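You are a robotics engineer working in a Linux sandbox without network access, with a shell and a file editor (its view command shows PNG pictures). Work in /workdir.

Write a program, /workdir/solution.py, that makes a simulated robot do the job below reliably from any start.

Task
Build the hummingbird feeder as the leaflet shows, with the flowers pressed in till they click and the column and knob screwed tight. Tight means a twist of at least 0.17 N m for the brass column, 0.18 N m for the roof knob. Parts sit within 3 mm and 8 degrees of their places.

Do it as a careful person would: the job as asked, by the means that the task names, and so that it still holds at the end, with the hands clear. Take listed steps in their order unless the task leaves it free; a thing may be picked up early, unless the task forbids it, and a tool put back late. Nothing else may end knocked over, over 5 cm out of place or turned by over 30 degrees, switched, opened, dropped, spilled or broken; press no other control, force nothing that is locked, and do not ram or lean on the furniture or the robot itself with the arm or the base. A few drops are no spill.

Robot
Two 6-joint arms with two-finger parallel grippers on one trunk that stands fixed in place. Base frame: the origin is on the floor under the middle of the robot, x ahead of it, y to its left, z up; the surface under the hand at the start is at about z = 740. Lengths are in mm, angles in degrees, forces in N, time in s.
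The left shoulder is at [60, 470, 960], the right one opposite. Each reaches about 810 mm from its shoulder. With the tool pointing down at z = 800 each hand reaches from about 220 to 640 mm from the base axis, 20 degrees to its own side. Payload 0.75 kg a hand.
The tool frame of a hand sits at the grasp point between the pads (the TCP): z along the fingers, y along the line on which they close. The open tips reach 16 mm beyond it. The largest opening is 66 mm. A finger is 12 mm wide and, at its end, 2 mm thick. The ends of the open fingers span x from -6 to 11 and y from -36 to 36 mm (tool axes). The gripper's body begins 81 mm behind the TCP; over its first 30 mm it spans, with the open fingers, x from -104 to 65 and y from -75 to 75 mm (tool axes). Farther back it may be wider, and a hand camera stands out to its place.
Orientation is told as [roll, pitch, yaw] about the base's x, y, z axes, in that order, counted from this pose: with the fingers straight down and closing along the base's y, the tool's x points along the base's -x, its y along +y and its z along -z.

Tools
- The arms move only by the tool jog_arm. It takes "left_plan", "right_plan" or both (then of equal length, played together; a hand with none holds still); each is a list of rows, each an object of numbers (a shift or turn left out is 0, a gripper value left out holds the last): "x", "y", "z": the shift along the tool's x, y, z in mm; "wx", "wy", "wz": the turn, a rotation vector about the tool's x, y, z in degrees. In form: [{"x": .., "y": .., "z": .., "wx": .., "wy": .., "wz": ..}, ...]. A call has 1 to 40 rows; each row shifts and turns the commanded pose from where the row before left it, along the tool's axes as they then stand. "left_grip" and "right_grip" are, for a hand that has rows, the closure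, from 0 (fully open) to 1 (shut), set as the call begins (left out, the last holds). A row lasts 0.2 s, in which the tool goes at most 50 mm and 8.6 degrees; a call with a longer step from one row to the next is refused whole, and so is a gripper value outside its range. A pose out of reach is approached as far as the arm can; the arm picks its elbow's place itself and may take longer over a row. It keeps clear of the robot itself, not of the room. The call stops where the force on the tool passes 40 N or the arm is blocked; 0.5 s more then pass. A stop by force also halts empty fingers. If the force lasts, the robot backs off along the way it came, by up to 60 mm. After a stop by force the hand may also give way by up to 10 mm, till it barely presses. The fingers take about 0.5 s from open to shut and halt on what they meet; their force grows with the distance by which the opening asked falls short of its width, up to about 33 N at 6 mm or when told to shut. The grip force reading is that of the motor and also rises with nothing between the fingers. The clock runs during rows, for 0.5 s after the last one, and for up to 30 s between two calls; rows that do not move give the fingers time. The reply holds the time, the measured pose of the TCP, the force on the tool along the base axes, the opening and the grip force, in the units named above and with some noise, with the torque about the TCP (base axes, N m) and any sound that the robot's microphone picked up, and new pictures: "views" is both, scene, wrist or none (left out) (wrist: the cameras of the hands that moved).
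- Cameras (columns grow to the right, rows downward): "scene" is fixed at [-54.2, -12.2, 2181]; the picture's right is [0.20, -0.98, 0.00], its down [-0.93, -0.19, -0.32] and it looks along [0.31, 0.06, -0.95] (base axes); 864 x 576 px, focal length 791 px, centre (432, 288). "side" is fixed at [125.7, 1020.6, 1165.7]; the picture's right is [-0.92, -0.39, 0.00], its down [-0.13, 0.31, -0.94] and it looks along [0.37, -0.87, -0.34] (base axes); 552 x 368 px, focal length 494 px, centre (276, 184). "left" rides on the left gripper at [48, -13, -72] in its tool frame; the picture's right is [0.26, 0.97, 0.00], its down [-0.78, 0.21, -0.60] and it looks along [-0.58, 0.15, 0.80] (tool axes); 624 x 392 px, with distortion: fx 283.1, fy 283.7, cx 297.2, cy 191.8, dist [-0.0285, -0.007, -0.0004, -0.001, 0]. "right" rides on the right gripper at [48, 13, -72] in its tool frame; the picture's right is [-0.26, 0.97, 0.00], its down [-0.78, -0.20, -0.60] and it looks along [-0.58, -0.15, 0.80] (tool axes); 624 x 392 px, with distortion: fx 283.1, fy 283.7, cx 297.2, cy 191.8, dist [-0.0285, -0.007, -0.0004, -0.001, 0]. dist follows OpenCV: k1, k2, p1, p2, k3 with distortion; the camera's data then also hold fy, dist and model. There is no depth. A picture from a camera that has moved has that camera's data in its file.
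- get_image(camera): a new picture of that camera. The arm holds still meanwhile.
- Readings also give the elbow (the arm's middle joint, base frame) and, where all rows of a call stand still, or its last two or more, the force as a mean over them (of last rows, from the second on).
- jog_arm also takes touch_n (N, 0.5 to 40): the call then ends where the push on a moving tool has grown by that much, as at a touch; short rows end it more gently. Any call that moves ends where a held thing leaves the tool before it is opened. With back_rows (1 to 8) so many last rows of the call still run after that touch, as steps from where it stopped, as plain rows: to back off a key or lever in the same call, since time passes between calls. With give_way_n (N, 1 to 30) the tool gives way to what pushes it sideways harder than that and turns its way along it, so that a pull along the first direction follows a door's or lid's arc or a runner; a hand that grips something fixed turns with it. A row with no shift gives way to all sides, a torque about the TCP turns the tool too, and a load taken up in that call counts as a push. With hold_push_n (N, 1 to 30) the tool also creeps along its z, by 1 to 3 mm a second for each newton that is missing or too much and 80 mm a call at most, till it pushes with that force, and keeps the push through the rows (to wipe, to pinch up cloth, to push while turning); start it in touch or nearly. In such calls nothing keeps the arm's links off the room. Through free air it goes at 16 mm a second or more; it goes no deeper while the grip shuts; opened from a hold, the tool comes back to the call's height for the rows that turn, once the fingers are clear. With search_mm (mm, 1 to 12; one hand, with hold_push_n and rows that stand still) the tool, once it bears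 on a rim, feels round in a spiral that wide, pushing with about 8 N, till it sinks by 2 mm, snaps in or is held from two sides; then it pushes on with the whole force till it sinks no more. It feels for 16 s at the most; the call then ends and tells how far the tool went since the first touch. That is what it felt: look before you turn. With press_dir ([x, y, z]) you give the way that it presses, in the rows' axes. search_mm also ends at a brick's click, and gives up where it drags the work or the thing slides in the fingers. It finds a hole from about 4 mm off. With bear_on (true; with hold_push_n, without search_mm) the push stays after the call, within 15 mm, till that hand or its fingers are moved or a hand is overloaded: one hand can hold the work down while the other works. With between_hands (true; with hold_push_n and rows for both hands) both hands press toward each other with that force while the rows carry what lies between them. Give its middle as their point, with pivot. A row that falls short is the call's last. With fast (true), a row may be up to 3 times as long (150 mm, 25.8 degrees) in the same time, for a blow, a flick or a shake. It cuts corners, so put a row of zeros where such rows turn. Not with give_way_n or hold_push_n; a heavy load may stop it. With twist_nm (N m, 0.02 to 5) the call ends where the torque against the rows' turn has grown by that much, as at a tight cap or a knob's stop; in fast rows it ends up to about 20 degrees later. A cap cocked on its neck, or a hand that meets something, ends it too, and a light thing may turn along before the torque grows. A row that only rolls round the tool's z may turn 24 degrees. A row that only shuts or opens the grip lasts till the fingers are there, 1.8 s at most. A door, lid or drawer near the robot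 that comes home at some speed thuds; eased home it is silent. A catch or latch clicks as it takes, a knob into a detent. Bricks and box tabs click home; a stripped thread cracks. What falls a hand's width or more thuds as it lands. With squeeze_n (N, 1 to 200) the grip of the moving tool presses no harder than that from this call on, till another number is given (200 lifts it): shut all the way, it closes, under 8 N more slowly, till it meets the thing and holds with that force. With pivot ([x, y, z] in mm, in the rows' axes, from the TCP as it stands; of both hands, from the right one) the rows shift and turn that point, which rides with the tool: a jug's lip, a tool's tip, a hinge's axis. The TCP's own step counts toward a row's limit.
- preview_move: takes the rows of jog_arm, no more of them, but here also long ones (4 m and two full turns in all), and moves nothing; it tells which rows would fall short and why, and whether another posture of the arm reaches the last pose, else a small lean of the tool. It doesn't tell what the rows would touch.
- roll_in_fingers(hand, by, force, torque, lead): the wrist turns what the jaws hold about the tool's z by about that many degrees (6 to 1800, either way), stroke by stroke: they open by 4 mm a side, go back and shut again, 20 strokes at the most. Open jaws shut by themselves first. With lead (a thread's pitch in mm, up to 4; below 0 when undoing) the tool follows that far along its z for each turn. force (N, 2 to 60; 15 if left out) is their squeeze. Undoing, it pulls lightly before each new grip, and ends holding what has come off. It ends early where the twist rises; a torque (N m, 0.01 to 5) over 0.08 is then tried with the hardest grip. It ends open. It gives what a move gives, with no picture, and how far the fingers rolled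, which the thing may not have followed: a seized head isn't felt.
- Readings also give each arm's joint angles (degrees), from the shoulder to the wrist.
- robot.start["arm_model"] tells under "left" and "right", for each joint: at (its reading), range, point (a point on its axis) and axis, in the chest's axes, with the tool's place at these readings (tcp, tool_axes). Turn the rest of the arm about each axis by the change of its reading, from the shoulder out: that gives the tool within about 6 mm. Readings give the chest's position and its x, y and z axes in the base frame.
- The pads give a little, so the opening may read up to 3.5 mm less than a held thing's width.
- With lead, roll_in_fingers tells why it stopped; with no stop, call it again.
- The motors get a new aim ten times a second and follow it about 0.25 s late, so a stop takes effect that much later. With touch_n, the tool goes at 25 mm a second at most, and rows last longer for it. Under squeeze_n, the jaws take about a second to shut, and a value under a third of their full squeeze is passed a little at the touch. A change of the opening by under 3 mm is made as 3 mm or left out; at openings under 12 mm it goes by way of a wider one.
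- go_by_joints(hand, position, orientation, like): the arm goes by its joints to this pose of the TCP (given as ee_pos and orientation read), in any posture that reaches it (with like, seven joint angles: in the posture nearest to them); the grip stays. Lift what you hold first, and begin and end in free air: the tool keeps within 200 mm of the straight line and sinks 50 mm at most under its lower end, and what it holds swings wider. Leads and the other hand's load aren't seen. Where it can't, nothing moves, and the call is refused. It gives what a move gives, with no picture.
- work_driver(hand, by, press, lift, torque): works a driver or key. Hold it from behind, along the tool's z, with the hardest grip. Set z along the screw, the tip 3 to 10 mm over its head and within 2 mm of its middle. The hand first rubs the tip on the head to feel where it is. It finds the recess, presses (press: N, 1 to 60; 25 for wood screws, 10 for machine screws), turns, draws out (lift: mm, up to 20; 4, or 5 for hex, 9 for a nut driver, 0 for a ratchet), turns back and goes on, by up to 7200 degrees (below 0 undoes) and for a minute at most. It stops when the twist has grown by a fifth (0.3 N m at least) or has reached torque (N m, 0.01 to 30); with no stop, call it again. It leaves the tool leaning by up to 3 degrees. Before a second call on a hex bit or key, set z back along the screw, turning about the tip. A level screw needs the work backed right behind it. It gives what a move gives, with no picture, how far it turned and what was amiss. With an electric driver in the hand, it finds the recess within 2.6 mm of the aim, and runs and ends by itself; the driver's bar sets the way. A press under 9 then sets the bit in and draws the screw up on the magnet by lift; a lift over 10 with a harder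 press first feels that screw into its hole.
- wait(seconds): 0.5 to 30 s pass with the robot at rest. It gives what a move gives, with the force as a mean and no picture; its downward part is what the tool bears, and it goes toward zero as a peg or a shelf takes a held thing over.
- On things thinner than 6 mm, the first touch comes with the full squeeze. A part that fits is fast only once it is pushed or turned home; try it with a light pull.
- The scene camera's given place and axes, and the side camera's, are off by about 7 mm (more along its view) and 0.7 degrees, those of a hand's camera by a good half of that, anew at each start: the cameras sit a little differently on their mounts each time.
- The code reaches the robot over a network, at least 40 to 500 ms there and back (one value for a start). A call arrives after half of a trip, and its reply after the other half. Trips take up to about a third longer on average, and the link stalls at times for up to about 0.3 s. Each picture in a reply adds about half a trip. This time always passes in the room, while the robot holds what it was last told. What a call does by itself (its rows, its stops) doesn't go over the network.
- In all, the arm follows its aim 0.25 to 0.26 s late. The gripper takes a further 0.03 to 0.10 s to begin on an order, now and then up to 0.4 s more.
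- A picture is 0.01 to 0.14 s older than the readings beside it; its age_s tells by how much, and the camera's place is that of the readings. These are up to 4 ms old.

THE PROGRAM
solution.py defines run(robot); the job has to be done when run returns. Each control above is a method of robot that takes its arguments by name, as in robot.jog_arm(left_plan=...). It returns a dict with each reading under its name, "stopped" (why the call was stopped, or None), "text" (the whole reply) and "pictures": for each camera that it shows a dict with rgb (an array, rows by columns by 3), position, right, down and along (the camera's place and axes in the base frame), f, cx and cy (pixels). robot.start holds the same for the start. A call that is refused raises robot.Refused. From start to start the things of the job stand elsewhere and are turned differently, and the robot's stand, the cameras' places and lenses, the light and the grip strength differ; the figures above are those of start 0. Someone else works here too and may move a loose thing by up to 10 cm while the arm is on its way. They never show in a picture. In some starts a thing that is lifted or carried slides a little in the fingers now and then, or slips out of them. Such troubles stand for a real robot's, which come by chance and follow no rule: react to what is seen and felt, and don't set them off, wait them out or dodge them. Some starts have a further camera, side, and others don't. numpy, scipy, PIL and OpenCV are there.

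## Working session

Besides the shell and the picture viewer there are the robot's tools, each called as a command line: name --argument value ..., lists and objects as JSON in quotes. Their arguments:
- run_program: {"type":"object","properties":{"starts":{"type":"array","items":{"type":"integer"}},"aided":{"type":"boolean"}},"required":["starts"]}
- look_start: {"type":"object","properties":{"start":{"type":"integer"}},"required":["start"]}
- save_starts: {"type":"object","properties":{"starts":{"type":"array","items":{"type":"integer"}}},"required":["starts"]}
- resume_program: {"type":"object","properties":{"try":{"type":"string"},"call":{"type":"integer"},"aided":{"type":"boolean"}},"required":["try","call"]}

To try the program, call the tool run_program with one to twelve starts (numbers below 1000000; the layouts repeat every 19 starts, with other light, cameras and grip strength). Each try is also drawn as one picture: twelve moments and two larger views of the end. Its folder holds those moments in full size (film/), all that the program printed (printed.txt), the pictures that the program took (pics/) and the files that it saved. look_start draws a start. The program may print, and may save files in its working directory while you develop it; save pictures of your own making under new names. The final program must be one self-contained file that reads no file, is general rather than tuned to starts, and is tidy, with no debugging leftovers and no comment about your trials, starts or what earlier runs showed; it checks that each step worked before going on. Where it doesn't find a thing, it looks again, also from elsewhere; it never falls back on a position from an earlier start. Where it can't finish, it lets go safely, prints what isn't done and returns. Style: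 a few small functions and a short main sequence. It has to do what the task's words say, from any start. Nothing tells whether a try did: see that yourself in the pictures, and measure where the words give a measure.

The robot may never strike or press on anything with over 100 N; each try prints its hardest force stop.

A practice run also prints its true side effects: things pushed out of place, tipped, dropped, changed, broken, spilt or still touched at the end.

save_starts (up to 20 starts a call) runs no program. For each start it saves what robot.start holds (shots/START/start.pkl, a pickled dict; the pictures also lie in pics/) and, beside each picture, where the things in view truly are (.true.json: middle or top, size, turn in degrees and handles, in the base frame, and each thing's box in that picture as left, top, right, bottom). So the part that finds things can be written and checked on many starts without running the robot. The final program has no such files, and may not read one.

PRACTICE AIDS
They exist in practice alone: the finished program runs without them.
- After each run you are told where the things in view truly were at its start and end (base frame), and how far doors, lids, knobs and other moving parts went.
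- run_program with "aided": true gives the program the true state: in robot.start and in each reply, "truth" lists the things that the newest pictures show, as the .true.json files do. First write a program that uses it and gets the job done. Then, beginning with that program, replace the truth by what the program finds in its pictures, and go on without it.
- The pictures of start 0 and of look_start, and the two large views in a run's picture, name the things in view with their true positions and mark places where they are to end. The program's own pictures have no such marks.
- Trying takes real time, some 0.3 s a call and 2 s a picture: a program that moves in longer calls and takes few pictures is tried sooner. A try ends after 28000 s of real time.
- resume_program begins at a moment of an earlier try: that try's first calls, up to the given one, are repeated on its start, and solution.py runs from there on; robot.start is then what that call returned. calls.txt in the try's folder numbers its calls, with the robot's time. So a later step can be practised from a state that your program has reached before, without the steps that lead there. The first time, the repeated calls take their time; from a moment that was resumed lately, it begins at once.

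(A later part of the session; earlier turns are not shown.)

```bash
cd /workdir; cat src/f_job.py src/g_steps.py src/h_build.py; cat exp.py devkit.py solution.py
```

```text
from e_paths import *  # BUILD


# ---------------------------------------------------------------- knowing where things are

SURVEY = [((400, -30), 20, 0, 0), ((490, 70), 27, 28, 55), ((340, 110), 20, -90, -60), ((400, 200), 18, 75, 100), ((520, 260), 27, -22, -30),
          ((350, 330), -10, 0, -100), ((450, 400), 24, -65, 40), ((500, 500), 21, 45, -45), ((360, 500), -8, 0, 10)]


class Job:
    """The arms, and what is known of the table: the parts, loose or built into the feeder, and what else stands there."""

    def __init__(self, robot):
        self.robot = robot
        self.arms = left, right = Arm(robot, 'left'), Arm(robot, 'right')
        left.other, right.other = right, left
        self.loose, self.built, self.clutter = [], [], np.zeros((1, 3))
        self.foot = self.site = self.busy = None  # busy is the part that was last reached for
        self.edge, self.wall, self.floor = 300.0, 590.0, 915.0
        self.failed = []  # poses of the tool from which a step went wrong

    def travel(self, arm, T, **options):
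        arm.jog(arm.rows(Room(self, arm).way(T)), **options)

    def park(self, arm):
        T = heading(arm, (330, .9 * arm.shoulder[1], 1020))
        if norm(arm.miss(T)) > 40:
            self.travel(arm, T)

    def look_at(self, arm, point, distance, tilts):
        """A view of a point from this arm, in a list that is empty if it can't get there."""
        T = vantage(self, arm, point, distance, tilts)
        if T is None:
            return []
        self.travel(arm, T)
        return [arm.look()]

    def survey(self, offset=0):
        """Views of the whole table."""
        views = []
        for arm in self.arms:
            self.park(arm.other)
            side = np.sign(arm.shoulder[1])
            for (x, y), tilt, swing, roll in SURVEY:
                self.travel(arm, facing(arm, (x - offset, side * (y + offset), TABLE), 270, tilt, side * swing, side * roll))
                views.append(arm.look())
        return views

    def take_stock(self, views):
        """Finds all the parts, and sets the heights so that they stand on the table."""
        parts = search(KINDS, views)
        if len(parts) < len(KINDS):
            return False
        sag = np.median([part.pose[2, 3] for part in parts if part.kind.radius > 30]) - TABLE
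        for arm in self.arms:
            arm.errors[14] -= sag
        for view in views:
            view.locate()
        for part in parts:
            part.pose = lift(-sag) @ part.pose
        self.foot, self.built, self.loose = parts[0], parts[:1], parts[1:]
        self.clutter, self.floor, self.site = clutter(views, parts), CRUISE, self.foot.pose[:2, 3]
        self.edge = min(part.middle()[0] for part in parts) - 20
        self.wall = max(part.points()[:, 0].max() for part in parts) + 20
        return True

    def next_part(self, kind):
        """The loose part of this kind that is nearest to the feeder."""
        return min((part for part in self.loose if part.kind is kind), key=lambda part: norm(part.middle() - self.foot.middle()))

    def line_up(self, shift=HERE):
        """Sets the feeder's parts upright on one axis, each at its level; gives them as one shape."""
        x, y = (shift @ self.foot.pose)[:2, 3]
        for part in self.built:
            part.pose = pose([x, y, TABLE + part.level], bearing((shift @ part.pose)[:, 0]) * UP)
        return [Placed(solid, part.pose) for part in self.built for solid in part.kind.solids]

    def track(self, views, play=1.0):
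        """Corrects the poses of the feeder's parts and of the load, as the hand of the first view sees them; gives their scores."""
        arm = views[0].arm
        load = [(arm.load.kind.solids, arm.tool() @ arm.hold)] if arm.load else []
        self.line_up(slide(self.line_up(), HERE, views, 7, load)[1])
        axis = lift(self.built[-1].level) @ pose(self.foot.pose[:3, 3])

        def place(x):
            whole, other = (axis @ untwist(x[k:k + 6]) @ inv(axis) for k in (0, 6))
            poses = [whole @ part.pose @ pose(own[:3], spin('z', own[3])[:3, :3]) for part, own in zip(self.built, x[18:].reshape(-1, 4))]
            poses += [views[0].tool @ PAD @ untwist(x[12:18]) @ inv(PAD) @ arm.hold for _ in load]
            return [poses if view.arm is arm else [other @ T for T in poses] for view in views]

        spread = [3, 3, 1.2, .2, .2, 2] + [2, 2, 1.5, .25, .25, .25] + [1, .4, 1, .5, 1.5, .5] + [.25, .25, .3, 2.5] * len(self.built)
        spread[-2] = play
        x, scores = adjust([part.kind.solids for part in self.built] + [solids for solids, T in load], views, place, spread)
        print('  track', x[:6], 'other', x[6:9], 'hold', x[12:18] if load else '', 'yaws', x[21::4].round(1), 'z', x[-2].round(1), scores)  # DEV
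        if np.sort(scores[:len(self.built)])[-2:].mean() < .4:
            raise Trouble('the feeder is not where it was')
        poses = place(x)[0]
        for part, T in zip(self.built, poses):
            part.pose = T
        if load:
            arm.hold = inv(views[0].tool) @ poses[-1]
        return scores

    def views_round(self, point, distance, tilts):
        views = []
        for arm in self.arms:
            if norm((point - arm.shoulder)[:2]) < 760:
                self.park(arm.other)
                views += [view for tilt in tilts for view in self.look_at(arm, point, distance, [tilt, tilt + 10])]
        return views

    def find_feeder(self):
        """Looks for the feeder round where it was."""
        views, solids = self.views_round(self.foot.middle(), 230, [35]), self.line_up()
        near = [pose([x, y, 0]) for x, y in itertools.product(range(-120, 121, 24), repeat=2)]
        near = sorted(((score, shift @ T) for T in near for score, shift in [slide(solids, T, views, 15)]), key=first)[-3:]
        axis = self.foot.pose
        score, shift = max((fit(solids, T @ axis @ spin('z', yaw) @ inv(axis), T @ axis, views, [5, 5, .1, .1, .1, 8], sigmas=(5, 4, 3, 2, 1.5, 1, 1))
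                            for score, T in near for yaw in range(-180, 180, 15) if abs(yaw) <= 45 or len(self.built) > 5), key=first)
        print('  found feeder', (shift @ axis)[:3, 3], twist(shift)[5].round(), round(score, 2))  # DEV
        if score > .35:
            self.line_up(shift)
        self.track(views)

    def find(self, part):
        """Looks for a part round where it was last, then all over the table."""
        others, middle = [other for other in self.loose + self.built if other is not part], np.r_[part.middle()[:2], TABLE]
        for look in (lambda: self.views_round(middle, 210, [0, 25]), self.survey, lambda: self.survey(20)):
            views = look()
            self.shots = views  # DEV
            for found in search([part.kind], views, others):
                print('  found', part.kind.name, found.pose[:3, 3], round(lean(found.pose)), round(found.score, 2))  # DEV
                part.pose = found.pose
                return
        raise Trouble(f'the {part.kind.name} is nowhere to be seen')
from f_job import *  # BUILD


# ---------------------------------------------------------------- handling parts

def reach_for(job, arm, part, G):
    """Looks at a part from close by, and brings the open fingers round it."""
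    kind, job.busy = part.kind, part
    back = next((back for back in (65, 50, 40) if arm.reach_left(part.pose @ G @ lift(-back)) > 10), 30)
    job.park(arm.other)
    job.travel(arm, part.pose @ G @ lift(-back), opening=OPEN)
    view = arm.look()
    if part in job.built:
        job.track([view])
    else:
        score, T = fit(kind.solids, part.pose, pose(part.middle()), [view], [3, 3, .7, .5, .5, 4], sigmas=(4, 3, 2, 1.5, 1, 1))
        print('  seen', twist(inv(part.pose) @ T), round(score, 2), round(colour_match(kind, T, [view]), 2))  # DEV
        if score < .38 or colour_match(kind, T, [view]) < .12:
            raise Trouble(f'the {kind.name} is not where it was')
        part.pose = T
    T = part.pose @ G
    job.failed.append(T)
    arm.move(T @ lift(-25), opening=kind.width + 9)
    arm.settle(T @ lift(-25), 1.2, 4)
    arm.move(T, step=8)
    if norm(arm.settle(T, height=1.5)) > 6:
        raise Trouble(f'something keeps the fingers from the {kind.name}')


def take_hold(job, arm, part, G):
    reach_for(job, arm, part, G)
    arm.grip(0)
    print('  gripped', arm.width, arm.miss(part.pose @ G)[:3])  # DEV
    arm.load, arm.hold = part, untwist(twist(inv(arm.tool()) @ part.pose @ G) * [1, 0, 1, 0, 1, 0]) @ inv(G)
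    check_width(arm)
    job.failed.pop()


def check_width(arm):
    if not -4.5 < arm.width - arm.load.kind.width < 3.5:
        raise Trouble(f'the {arm.load.kind.name} is not in the fingers')


def check_hold(arm):
    """Looks at how the load sits in the fingers; gives that view."""
    check_width(arm)
    view, pad, before = arm.look(), arm.tool() @ PAD, inv(PAD) @ arm.hold
    slips = [np.zeros(6), *itertools.product((-5, 0, 5), (0,), (0, 5), (0,), (-24, -12, 0, 12, 24), (0,))]
    fits = [fit(arm.load.kind.solids, pad @ untwist(slip) @ before, pad, [view], [2, .3, 2, .5, 3, .5]) for slip in slips]
    score, T = max([(fits[0][0] + .06, fits[0][1])] + fits[1:], key=first)
    print('  hold', twist(inv(pad) @ T @ inv(before)), round(fits[0][0], 2), round(max(f[0] for f in fits), 2), arm.width)  # DEV
    if score < .33:
        raise Trouble(f'the {arm.load.kind.name} has shifted in the fingers')
    arm.hold = inv(arm.tool()) @ T
    return view


def withdraw(arm):
    arm.move(arm.tool() @ lift(-min(45, arm.reach_left(arm.tool()) * 1.8)), step=15)
    arm.grip(OPEN)


def release(arm):
    """Opens the fingers a little, and draws them back."""
    arm.load.pose = arm.tool() @ arm.hold
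    arm.grip(arm.load.kind.width + 10)
    arm.load = None
    withdraw(arm)


def peck(arm, T, depth):
    """Sets the load down lightly at T, and tells whether it sank this deep; if not, it is raised again."""
    arm.settle(lift(4) @ T, .6, tries=4)
    hover = arm.aim
    arm.move(lift(-2) @ T, step=2)
    log = [arm.miss(T)[:3].round(1)]  # DEV
    for _ in range(3):
        if arm.miss(T)[2] < -depth:
            break
        arm.press(2.5)
        log.append(arm.miss(T)[:3].round(1))  # DEV
    print('   peck', *log, arm.reply[arm.side + '_wrist_force'])  # DEV
    sunk = arm.miss(T)[2] < -depth
    if not sunk:
        arm.steer(hover + arm.yielding(4 * UP))
    return sunk


def set_down(job, arm, goal):
    """Puts the load on the table."""
    part = arm.load
    job.travel(arm, lift(35) @ goal @ inv(arm.hold))
    check_hold(arm)
    T = goal @ inv(arm.hold)
    arm.settle(lift(8) @ T, 1.2, 3)
    for height in (2, -1, -4):
        arm.move(lift(height) @ T, step=2)
        if arm.miss(T)[2] > height + 2:
            break
    print('  set down', arm.miss(T), arm.reply[arm.side + '_wrist_force'])  # DEV
    release(arm)
    part.pose = lift(goal[2, 3] - part.pose[2, 3]) @ part.pose


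def put_aside(job, arm):
    """Puts the load down on a free place, or back where it was."""
    kind, room = arm.load.kind, Room(job, arm)
    goals = [arm.load.pose] + [place @ kind.resting(tilt, yaw) @ spin('z', side) for place in free_places(job, arm.load)
                               for tilt in {0, kind.lying} for yaw in range(0, 360, 15) for side in (range(0, 360, 30) if tilt else [0])]
    set_down(job, arm, min(goals, key=lambda goal: room.hardship(goal @ inv(arm.hold), kind.width + 9, 35)))


def fetch(job, part, goals, above):
    """Takes a part so that it can be brought to one of the goals; gives the arm and that goal."""
    for _ in range(4):
        arm, G, goal, final = plan(job, part, goals, above)
        take_hold(job, arm, part, G)
        arm.move(lift(45) @ arm.tool())
        check_width(arm)
        if final:
            return arm, goal
        set_down(job, arm, goal)
    raise Trouble(f'the {part.kind.name} does not come to hand')


def insert(job, part, base, seats, entry):
    """Brings a part over one of some seats on a part of the feeder, and gets it in where they meet, `entry` higher.

    Gives the arm and the seat.
    """
    clear = entry + (40 if base is job.foot and part.kind is not COLUMN else 28)
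    arm, goal = fetch(job, part, [lift(8) @ base.pose @ seat for seat in seats], clear - 8)
    seat = inv(base.pose) @ lift(-8) @ goal
    job.travel(arm, lift(clear) @ base.pose @ seat @ inv(arm.hold))
    for _ in range(3):
        views = [check_hold(arm)] + job.look_at(arm.other, (base.pose @ seat)[:3, 3] + (entry + 10) * UP, 120, [45, 55])
        job.shots = views  # DEV
        job.track(views)
        T = lift(entry) @ base.pose @ seat @ inv(arm.hold)
        arm.settle(lift(clear - entry - 12) @ T, 1.2, 4)
        arm.move(lift(6) @ T, step=4)
        if any(peck(arm, pose(.5 * k ** .5 * spin('z', 137.5 * k)[:3, 0]) @ T, 4.5) for k in range(7)):
            return arm, seat
        arm.move(lift(clear - entry) @ T, step=5)
    raise Trouble(f'the {part.kind.name} does not go in')


def drag(arm, goal):
    """Slides the heavy foot over the table, taking about half of its weight."""
    start = arm.tool()
    for _ in range(12):
        if arm.reply[arm.side + '_wrist_force'][2] < -8 or arm.miss(start)[2] > 2:
            break
        arm.push(4 * UP)
    for _ in range(40):
        miss = -arm.miss(goal @ inv(arm.hold))
        print('   drag', miss.round(1), arm.reply[arm.side + '_wrist_force'], arm.width)  # DEV
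        if norm(miss[:2]) < 4 and abs(miss[5]) < 3:
            break
        share = min(.8, 25 / norm(miss[:2]), 12 / abs(miss[5]))
        arm.push([*miss[:2] * share, min(0, miss[2] + 2) / 2], miss[5] * share * UP, step=4)
    arm.slack = np.zeros(6)
    arm.push(arm.tool()[:3, 3] - arm.tool(arm.aim)[:3, 3] + 5 * UP, step=5)
from g_steps import *  # BUILD


# ---------------------------------------------------------------- the steps of the leaflet

def look_round(job):
    for offset in (0, 20, -15):
        views = job.survey(offset)
        if calibrate(job.arms, views) and job.take_stock(views):
            job.views = views  # DEV
            return
    raise Trouble('not all parts were found')


def place_foot(job):
    """Clears a site at which a hand can screw from straight above, and slides the foot there."""
    foot, job.site = job.foot, building_site(job)
    for part in job.loose:
        if leeway(job, part.kind, part.middle()[:2], job.site[None]) < 0:
            goals = sum(rests(job, part, [part.kind.lying * (lean(part.pose) > 25)]), [])
            set_down(job, *fetch(job, part, goals, 35))
    arm, G, goal, _ = plan(job, foot, facets(FOOT, pose([*job.site, TABLE], 45 * UP)), 10, lambda tilts: abs(tilts - 30))
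    take_hold(job, arm, foot, G)
    drag(arm, goal)
    release(arm)
    job.track([arm.look()] + job.look_at(arm.other, apply(foot.pose, 130 * UP), 120, [40]))


def put_on(job, kind, base, entry, level):
    """Lowers a part with a hole over the post or a stud, from the height at which it enters to its level."""
    part = job.next_part(kind)
    arm, seat = insert(job, part, base, turned(lift(level - base.level), 4 * (kind.sides == 4)), entry - level)
    T = base.pose @ seat @ inv(arm.hold)
    T, height = pose([*arm.miss(T)[:2], 0]) @ T, arm.miss(T)[2]
    body = apply(inv(arm.hold), BODY)
    low = max(1, STUD + 6 - level - body[norm(body[:, :2], axis=1) < 20, 2].min(initial=999))
    for height in np.linspace(height, low, 2 + int((height - low) / 25))[1:]:
        arm.move(lift(height) @ T, step=5)
    print('  lowered', round(low), arm.miss(T), arm.reply[arm.side + '_wrist_force'])  # DEV
    release(arm)
    job.loose.remove(part)
    job.built.append(part)
    part.level = level
    job.track([arm.look(), arm.other.look()], play=2)


def press_in(job, port):
    """Presses a flower into a port of the cover until it clicks."""
    part, cover, clicks = job.next_part(FLOWER), job.built[-1], sum(arm.clicks for arm in job.arms)
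    arm, seat = insert(job, part, cover, turned(pose([*port, -7]), 0), 12)
    resting, T = arm.aim, arm.tool()
    for _ in range(10):
        if sum(arm.clicks for arm in job.arms) > clicks:
            break
        arm.press(4)
        print('   press', arm.miss(T)[:3], arm.reply[arm.side + '_wrist_force'])  # DEV
    else:
        raise Trouble('the flower does not click')
    arm.steer(resting)
    release(arm)
    job.loose.remove(part)
    cover.kind = cover.kind.plus(FLOWER, seat)
    job.track([arm.look(), arm.other.look()])


def screw_down(job):
    """Screws the last part tight."""
    part = job.built[-1]
    arm = min(job.arms, key=lambda arm: norm(part.pose[:2, 3] - arm.shoulder[:2]))
    room = Room(job, arm, but=part)
    grasps = [inv(part.pose) @ F @ grasp(part.kind, 0) for F in facets(part.kind, part.pose)]
    reach_for(job, arm, part, min(grasps, key=lambda G: room.hardship(part.pose @ G, part.kind.width + 9, 30)))
    job.failed.pop()


def back_off(job):
    """Takes both hands out of the way, and puts down what they hold."""
    for arm in job.arms:
        if arm.load and (arm.load in job.built or arm.width < arm.load.kind.width - 6):
            arm.load = None
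        if not arm.load:
            arm.grip(min(OPEN, arm.width + 10))
        arm.move(lift(np.clip(TABLE + 290 - arm.tool()[2, 3], 0, 60)) @ arm.tool(), step=10)
        if not arm.load:
            arm.grip(OPEN)
    for arm in job.arms:
        if arm.load:
            job.park(arm.other)
            put_aside(job, arm)


def attempt(job, step, *details):
    """Does a step; after trouble, looks where things are now and tries again."""
    for tries in range(6):
        try:
            if tries:
                back_off(job)
                job.find_feeder()
                if job.busy in job.loose:
                    job.find(job.busy)
            return step(job, *details)
        except Trouble as trouble:
            print('Trying again:', trouble)
            print('TROUBLE at call', job.robot.n)  # DEV
    raise Trouble('a step keeps going wrong')
from devkit import *
from h_build import *
def tr(R,name): return [(t['centre'],t['yaw'],t['tilt']) for t in R.truth if name in t['name']]
"""dev harness: logging robot wrapper, checkpoints, overlays"""
import sys,pickle,os,time,glob
sys.path.insert(0,'/workdir/src')
import numpy as np,cv2
np.set_printoptions(precision=2,suppress=True,linewidth=220)
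class Logged:
    def __init__(s,robot,n0=0):
        s._r=robot;s.start=robot.start;s.Refused=robot.Refused;s.n=n0;s.f=open('calls.log','w');s.truth=robot.start.get('truth');s.clock=robot.start['clock']
    def note(s,arm,rep):
        if arm.side+'_moment' in rep:
            with open('trace.txt','a') as f: print(s.n,int(arm.side=='left'),*arm.q,*arm.aim,*rep[arm.side+'_wrist_force'],*rep[arm.side+'_moment'],file=f)
    def remarks(s,rep):
        return ' / '.join(l for l in rep['text'].split('\n') if not l.startswith(('left_','right_','clock','chest','left joints','right joints','truth','stops so far')))
    def __getattr__(s,name):
        if name.startswith('_'): raise AttributeError(name)
        def f(**kw):
            s.n+=1;rep=getattr(s._r,name)(**kw);s.clock=rep.get('clock',s.clock)
            if rep.get('truth'): s.truth=rep['truth']
            h=kw.get('hand') or kw.get('camera') or ('left' if 'left_plan' in kw else 'right')
            k={a:(len(b) if a.endswith('_plan') else b) for a,b in kw.items()}
            print(s.n,round(s.clock,1),name,k,'|',*[rep.get(h+x) for x in('_ee_pos','_orientation','_wrist_force','_moment','_width','_finger_force')],'|',rep.get('stopped'),s.remarks(rep),file=s.f,flush=True)
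            return rep
        return f
def save(job,name):
    r=job.robot
    import d_parts as D
    class P(pickle.Pickler):
        def persistent_id(s,o): return 'robot' if o is r else o.name if type(o).__name__=='Kind' and o in D.KINDS else None
    for a in job.arms: a.reply={k:v for k,v in a.reply.items() if k!='pictures'}
    if name!='survey': job.views=None
    P(open(f'state_{name}.pkl','wb')).dump((r.n,job));print('== checkpoint',name,'call',r.n,'t',round(r.clock))
def load(robot,path):
    import d_parts as D
    KN={k.name:k for k in vars(D).values() if isinstance(k,D.Kind)}
    class U(pickle.Unpickler):
        def persistent_load(s,k): return robot if k=='robot' else KN[k]
    n,job=U(open(path,'rb')).load()
    if robot is not None: robot.n=n
    return job
def overlay(view,items,name=None,scale=2):
    from a_geometry import apply
    im=cv2.resize(view.rgb,None,fx=scale,fy=scale,interpolation=cv2.INTER_CUBIC)
    for S,T in items:
        X,U,N=view.outline(S,T,[o for o in items if o[0] is not S])
        for u in U: cv2.circle(im,tuple((((u+.5)*scale-.5)*16).astype(int)),12,(0,255,255),-1,cv2.LINE_AA,4)
    if name: cv2.imwrite(name,im[...,::-1])
    return im
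TN={'feeder foot':'FOOT','ant moat':'MOAT','bamboo spacer':'SPACER','perch ring':'PERCH','nectar basin':'BASIN','feeder cover':'COVER','feeder roof':'ROOF','feeder flower':'FLOWER','brass column':'COLUMN','roof knob':'KNOB'}
def truth_parts(things):
    import d_parts as D
    out=[]
    for t in things:
        if t['name'] in TN:
            k=getattr(D,TN[t['name']]);out.append(D.Part(k,D.pose(t['centre'])@D.spin('z',t['yaw'])@D.spin('y',t['tilt'])@D.lift(-t['size'][2]/2)))
    return out
def layout(n):
    import json
    th={}
    for f in sorted(glob.glob(f'/workdir/shots/{n%19}/pics/*.true.json')):
        for t in json.load(open(f))['things']: th[(t['name'],tuple(t['centre']))]=t
    return list(th.values())
import sys
sys.path.insert(0,'/workdir')
from exp import *
def run(robot):
    R=Logged(robot)
    r=robot.get_image(camera='left');print([t for t in r['truth'] if 'flower' in t['name']][:2])
    for g in(.55,.6,.65,1):
        r=robot.jog_arm(left_plan=[{}],left_grip=g);print(r['left_width']);r=robot.get_image(camera='left');print([(t['centre'],t['tilt']) for t in r['truth'] if 'flower' in t['name']][:2])
```

```bash
cd /workdir; ls runs | tail -8; cat runs/034_start11/printed.txt | cut -c1-260 | head -60; ls runs/034_start11/pics | head -30
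```

```text
030_start0
031_start0
032_start0
032_start11
032_start7
033_start11
034_start11
035_start7
  track [-0.1   0.19  0.36  0.22 -0.13 -0.52] other [0. 0. 0.] hold  yaws [ 0.   0.   0.   0.   0.  -0.6 -0.2] z -0.8 [0.   0.   0.   0.31 0.   0.47 0.52]
  plan roof right tilt 10 final [412. -76. 940.] cost 2 here 0
  seen [ 0.23  0.68 -0.1  -0.06  0.2   0.03] 0.77 0.71
  gripped 25.1 [-0.4   0.04 -1.07]
  hold [ 0.44  0.32 -0.31  0.25 -0.26 -0.05] 0.74 0.74 25.1
  track [-0.42  0.   -0.16  0.05  0.03  0.48] other [ 1.11 -0.57 -0.07] hold [-0.21 -0.41 -0.   -0.05 -0.07  0.01] yaws [ 0.   0.   0.  -0.  -0.  -0.6  1.3] z 0.4 [0.   0.   0.   0.53 0.22 0.68 0.74 0.78]
   peck [-0.7 -0.4 -0.6] [-0.5 -0.3 -0.6] [-0.7 -0.3 -0.7] [-0.6 -0.3 -0.7] [5.3, 3.6, 6.8]
   peck [ 0.7  0.2 -0.5] [ 0.7  0.1 -0.5] [ 0.6  0.  -0.5] [ 0.6 -0.1 -0.6] [2.5, 2.6, 6.2]
   peck [2.  0.3 0.6] [ 1.7 -0.  -0.7] [ 1.6 -0.3 -0.7] [ 0.7 -1.1 -0.9] [-2.7, -2.3, 2.1]
   peck [ 0.9 -0.6 -0.8] [ 1.  -0.5 -0.8] [ 0.9 -0.6 -0.8] [ 0.7 -0.7 -0.8] [-0.9, -1.6, 3.0]
   peck [ 0.5 -0.1 -0.8] [ 0.6 -0.1 -0.7] [ 0.3 -0.5 -0.6] [ 0.1 -0.7 -0.6] [6.9, 6.9, 9.8]
   peck [2.1 1.2 2.6] [ 1.4  0.1 -0.8] [ 1.3  0.  -0.8] [ 0.9 -0.4 -0.9] [-3.5, -4.8, 0.7]
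   peck [ 1.3 -0.1 -0.8] [ 1.4  0.  -0.8] [ 1.3 -0.1 -0.8] [ 1.3 -0.  -0.8] [5.5, 6.1, 12.9]
  hold [ 0.28  0.2  -0.49  0.02  0.04 -0.  ] 0.76 0.76 25.1
  track [-1.23 -1.15 -0.52  0.1   0.03  0.31] other [1.65 0.5  0.29] hold [-0.28 -0.21  0.42 -0.04 -0.08  0.01] yaws [ 0.   0.   0.  -0.   0.  -0.2  0.7] z 0.3 [0.   0.   0.   0.47 0.   0.69 0.71 0.8 ]
   peck [ 1.2 -0.5 -0.4] [ 1.3 -0.4 -0.4] [ 1.4 -0.3 -0.5] [ 1.4 -0.3 -0.5] [-0.1, -0.1, 9.8]
   peck [ 0.5 -0.1  0.1] [ 0.7 -0.1 -0. ] [ 0.5 -0.1 -0. ] [ 0.1 -0.8 -0.1] [7.0, 8.3, 6.4]
   peck [0.6 0.1 0.5] [ 1.4  0.6 -0.3] [ 1.5  0.5 -0.4] [ 1.6  0.6 -0.4] [0.3, -0.2, 11.0]
   peck [ 1.5  0.2 -0.2] [ 1.5  0.3 -0.3] [ 1.6  0.3 -0.3] [ 1.6  0.3 -0.3] [2.4, 2.2, 13.1]
   peck [ 0.4  0.1 -0.2] [ 0.1 -0.1 -0.3] [-0.1 -0.3 -0.3] [-0.2 -0.3 -0.3] [1.2, 0.2, 9.3]
   peck [ 1.2  0.7 -0.1] [ 1.   0.6 -0. ] [ 0.2  0.2 -0.2] [ 0.2  0.2 -0.2] [3.6, 4.3, 5.6]
   peck [0.5 0.4 0.4] [ 0.4  0.5 -0.4] [-0.  -0.2 -0.4] [-0.4 -0.8 -0.5] [2.8, 1.7, 12.4]
  hold [ 0.26  0.4  -0.06  0.06  0.05 -0.01] 0.76 0.76 25.1
  track [ 0.24 -1.45 -0.95  0.03  0.14  0.19] other [-0.09  1.23  0.71] hold [-0.2  -0.37 -0.05 -0.01 -0.31  0.  ] yaws [0.  0.  0.  0.  0.  0.2 0.1] z 0.1 [0.   0.   0.   0.46 0.   0.68 0.66 0.69]
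   peck [1.  1.2 0.5] [0.9 1.1 0.5] [0.8 0.7 0.5] [0.8 0.8 0.3] [4.7, 4.0, 11.1]
   peck [-0.7 -0.4  0.2] [-0.7 -0.3  0.2] [-0.8 -0.4  0.2] [-0.7 -0.4  0.2] [-0.4, 1.3, 7.9]
   peck [0.6 2.2 1.9] [0.3 1.6 0.3] [0.3 1.6 0.3] [0.1 1.4 0.3] [-1.2, -2.4, 3.3]
   peck [1.5 2.1 2.8] [1.8 1.4 0.7] [1.9 1.4 0.3] [1.8 1.4 0.3] [1.1, 0.5, 10.3]
   peck [ 0.1 -0.4  0.3] [ 0.  -0.2  0.2] [ 0.1 -0.2  0.2] [ 0.2 -0.1  0.1] [-1.4, -1.6, 10.2]
   peck [1.3 2.  3.4] [1.  2.1 1.3] [0.4 1.6 1.1] [0.5 1.2 0.2] [2.7, 2.3, 7.8]
   peck [-0.4 -0.1  0.3] [-0.1  0.   0.3] [ 0.  -1.   0.3] [-0.  -1.3  0.3] [4.5, 5.3, 5.1]
Trying again: the roof does not go in
TROUBLE at call 652
  hold [ -0.49   0.3    1.52   0.38 -11.86  -0.02] 0.3 0.4 25.1
  jog: right right hand out of reach, approached as far as the arm can: row 11 (row 11: the arm would meet the robot's body; short by 7.0 mm and 0.0 degrees)
  jog: right stopped in row 18 (right hand): the force on the tool passed its limit at 40 N (the readings are from after the stop); the commanded pose is now the measured one
Trying again: the right hand was stopped: stopped in row 18 (right hand): the force on the tool passed its limit at 40 N (the readings are from after the stop); the commanded pose is now the measured one
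TROUBLE at call 667
  hold [ -2.5    0.15  -0.79  -0.39 -25.82  -0.14] 0.24 0.62 23.2
  jog: right right hand out of reach, approached as far as the arm can: row 2 (row 2: joint 2 at its end (1 is at the shoulder); short by 27.0 mm and 8.0 degrees)
  set down [-117.99 -177.36   -0.43   -1.64   -2.45    3.84] [-4.1, -5.1, 2.6]
  found feeder [ 496.99 -203.05  740.  ] 77.0 0.28
  track [-0.13 -0.16 -0.45  0.07  0.03  1.21] other [1.06 0.2  0.33] hold  yaws [-0.   0.   0.   0.2 -0.  -1.2  2.9] z -0.1 [0.07 0.07 0.   0.14 0.14 0.21 0.28]
Trying again: the feeder is not where it was
TROUBLE at call 691
  found feeder [ 544.04 -218.86  739.99] 45.0 0.28
  track [ 0.21 -0.7  -0.81  0.08  0.08  1.32] other [-0.61  0.34 -0.05] hold  yaws [-0.   0.1  0.   0.5  0.   0.6  0.9] z -0.6 [0.09 0.09 0.   0.13 0.09 0.22 0.26]
Trying again: the feeder is not where it was
TROUBLE at call 703
  found feeder [ 522.15 -226.82  739.99] 117.0 0.29
  track [-0.29  0.17  0.4   0.04  0.03 -0.23] other [ 0.15 -0.64  0.41] hold  yaws [ 0.  -0.   0.  -0.3  0.  -0.1  0. ] z -0.9 [0.07 0.11 0.   0.16 0.1  0.23 0.26]
Trying again: the feeder is not where it was
TROUBLE at call 715
  found feeder [ 519.58 -225.11  739.96] 135.0 0.28
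  track [0.28 0.58 0.49 0.04 0.02 0.03] other [-1.16 -0.5  -0.4 ] hold  yaws [-0.  -0.   0.   0.7  0.  -1.2  0.6] z -0.4 [0.11 0.09 0.   0.17 0.14 0.25 0.3 ]
Trying again: the feeder is not where it was
TROUBLE at call 727
Traceback (most recent call last):
502_right.json
502_right.png
505_right.json
505_right.png
506_left.json
506_left.png
508_right.json
508_right.png
518_right.json
518_right.png
520_left.json
520_left.png
579_right.json
579_right.png
581_left.json
581_left.png
640_right.json
640_right.png
642_left.json
642_left.png
713_right.json
713_right.png
729_right.json
729_right.png
744_left.json
744_left.png
747_right.json
747_right.png
757_left.json
757_left.png
```

View /workdir/start0/pics/000_scene.png

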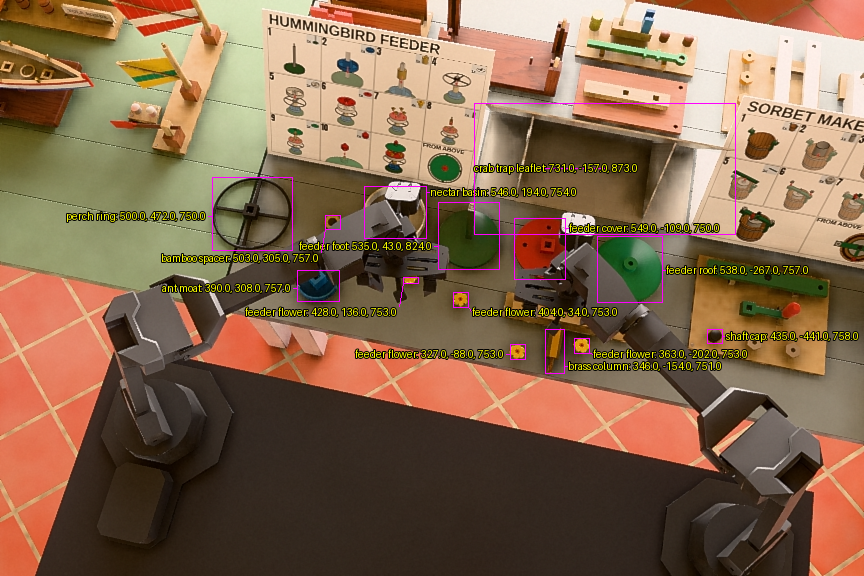

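```bash
cd /workdir; python -c "
import cv2,numpy as np
ims=[cv2.imread(f'runs/034_start11/pics/{n}.png') for n in ('505_right','506_left','518_right','520_left')]
ims=[cv2.resize(i,None,fx=1.5,fy=1.5,interpolation=cv2.INTER_CUBIC) for i in ims]
cv2.imwrite('v/a.png',np.vstack([np.hstack(ims[:2]),np.hstack(ims[2:])]))
"; sed -n 45,75p runs/034_start11/calls.log | cut -c1-220
```

```text
497 1040.8 jog_arm {'right_plan': 1} | [414.6, -74.4, 1003.0] [3.6, -10.8, 50.6] [2.0, 2.1, -1.5] [0.07, -0.1, 0.01] 25.1 32.8 | None 
498 1041.6 jog_arm {'right_plan': 1} | [414.3, -74.1, 1003.4] [3.4, -10.9, 50.7] [-0.9, -2.0, -3.6] [0.13, -0.06, -0.03] 25.1 33.3 | None 
499 1042.9 jog_arm {'right_plan': 3} | [414.9, -73.7, 1000.1] [3.4, -11.2, 50.6] [4.4, 3.9, 3.1] [-0.14, 0.16, 0.02] 25.1 32.5 | None 
500 1044.2 jog_arm {'right_plan': 3} | [414.9, -73.8, 1000.1] [3.4, -11.5, 50.6] [5.8, 7.0, 7.3] [-0.2, 0.1, 0.02] 25.1 33.2 | None 
501 1045.5 jog_arm {'right_plan': 3} | [414.7, -74.0, 1000.1] [3.4, -11.6, 50.5] [0.6, 0.9, 2.7] [0.08, -0.18, -0.02] 25.1 33.0 | None 
502 1046.8 jog_arm {'right_plan': 3} | [414.6, -74.1, 1000.1] [3.5, -11.5, 50.5] [-0.9, -1.6, 3.0] [0.14, -0.16, -0.03] 25.1 33.0 | None 
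503 1048.1 jog_arm {'right_plan': 3} | [414.8, -73.7, 1010.6] [3.4, -11.9, 50.6] [-2.1, -2.3, -3.1] [0.11, -0.08, -0.03] 25.1 32.7 | None 
504 1049.0 jog_arm {'right_plan': 1} | [413.6, -74.1, 1006.4] [3.4, -11.3, 50.7] [1.6, 0.5, 2.1] [-0.1, 0.1, 0.04] 25.1 33.0 | None 
505 1050.0 jog_arm {'right_plan': 1} | [412.9, -74.3, 1004.2] [3.5, -11.0, 50.7] [4.1, 4.1, 1.9] [-0.14, 0.13, 0.02] 25.1 32.9 | None 
506 1051.3 jog_arm {'right_plan': 3} | [413.0, -74.1, 1000.1] [3.5, -11.2, 50.6] [4.6, 5.3, 5.2] [-0.18, 0.17, 0.02] 25.1 32.6 | None 
507 1052.6 jog_arm {'right_plan': 3} | [413.0, -74.3, 1000.2] [3.6, -11.5, 50.6] [7.0, 7.9, 6.2] [-0.12, 0.07, -0.02] 25.1 33.1 | None 
508 1053.9 jog_arm {'right_plan': 3} | [412.7, -74.7, 1000.3] [3.6, -11.5, 50.5] [2.5, 2.9, 4.2] [0.21, -0.11, -0.03] 25.1 33.2 | None 
509 1055.2 jog_arm {'right_plan': 3} | [412.5, -75.0, 1000.3] [3.6, -11.6, 50.5] [6.9, 6.9, 9.8] [-0.06, 0.12, 0.02] 25.1 32.8 | None 
510 1056.5 jog_arm {'right_plan': 3} | [411.4, -76.0, 1002.4] [3.6, -11.2, 50.6] [-2.5, -1.0, -3.0] [0.07, -0.12, -0.01] 25.1 32.7 | None 
511 1057.3 jog_arm {'right_plan': 1} | [414.9, -75.0, 1007.0] [3.6, -11.3, 50.6] [-6.5, -5.6, -4.2] [0.09, -0.13, -0.03] 25.1 32.6 | None 
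512 1058.3 jog_arm {'right_plan': 1} | [414.9, -74.7, 1006.8] [3.6, -11.3, 50.6] [0.3, -0.2, 0.3] [-0.14, 0.11, 0.05] 25.1 32.6 | None 
513 1059.7 jog_arm {'right_plan': 4} | [416.3, -73.6, 1003.5] [3.4, -11.8, 50.6] [1.2, 1.9, 2.2] [-0.05, 0.09, 0.02] 25.1 33.0 | None 
514 1061.0 jog_arm {'right_plan': 3} | [415.7, -74.5, 1000.1] [3.4, -11.5, 50.6] [2.2, 3.7, 6.0] [-0.1, 0.09, -0.01] 25.1 33.3 | None 
515 1062.3 jog_arm {'right_plan': 3} | [415.6, -74.6, 1000.1] [3.4, -11.5, 50.6] [0.1, 0.3, 2.9] [0.08, -0.14, 0.01] 25.1 33.5 | None 
516 1063.6 jog_arm {'right_plan': 3} | [415.3, -74.9, 1000.0] [3.5, -11.3, 50.5] [-3.5, -4.8, 0.7] [0.12, -0.16, -0.04] 25.1 33.1 | None 
517 1064.9 jog_arm {'right_plan': 3} | [415.3, -74.2, 1004.5] [3.4, -11.3, 50.6] [-3.5, -3.7, -3.7] [0.08, -0.09, -0.01] 25.1 32.7 | None 
518 1065.8 jog_arm {'right_plan': 1} | [413.9, -72.7, 1008.5] [3.5, -11.3, 50.6] [-6.2, -7.2, -3.8] [0.14, -0.08, 0.02] 25.1 33.2 | None 
519 1066.7 jog_arm {'right_plan': 1} | [413.9, -72.4, 1008.7] [3.5, -11.4, 50.6] [0.7, 1.4, 0.8] [-0.12, 0.04, 0.0] 25.1 32.7 | None 
520 1067.6 jog_arm {'right_plan': 1} | [413.3, -73.1, 1004.5] [3.6, -11.1, 50.6] [2.3, 4.4, 1.8] [-0.15, 0.14, 0.01] 25.1 32.7 | None 
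521 1068.9 jog_arm {'right_plan': 3} | [414.4, -72.9, 1000.1] [3.4, -11.4, 50.6] [3.9, 4.3, 8.7] [-0.18, 0.23, -0.02] 25.1 33.3 | None 
522 1070.2 jog_arm {'right_plan': 3} | [414.3, -73.0, 1000.1] [3.4, -11.8, 50.5] [5.5, 4.1, 11.2] [-0.18, 0.19, 0.02] 25.1 33.3 | None 
523 1071.5 jog_arm {'right_plan': 3} | [414.2, -73.1, 1000.1] [3.4, -11.8, 50.5] [-0.8, -0.1, 5.2] [0.13, -0.11, 0.0] 25.1 32.6 | None 
524 1072.8 jog_arm {'right_plan': 3} | [414.2, -73.1, 1000.1] [3.4, -11.9, 50.5] [5.5, 6.1, 12.9] [-0.15, 0.17, 0.02] 25.1 33.4 | None 
525 1074.1 jog_arm {'right_plan': 3} | [412.6, -74.2, 1006.8] [3.5, -11.5, 50.9] [-4.8, -5.7, -3.4] [0.11, -0.14, -0.01] 25.1 32.9 | None 
526 1075.8 jog_arm {'right_plan': 5} | [413.7, -74.1, 1025.8] [3.4, -11.1, 51.0] [-7.4, -6.9, -5.7] [0.16, -0.06, -0.02] 25.1 33.1 | None 
527 1075.8 get_image {'camera': 'right'} | None None None None None None | None taken
```

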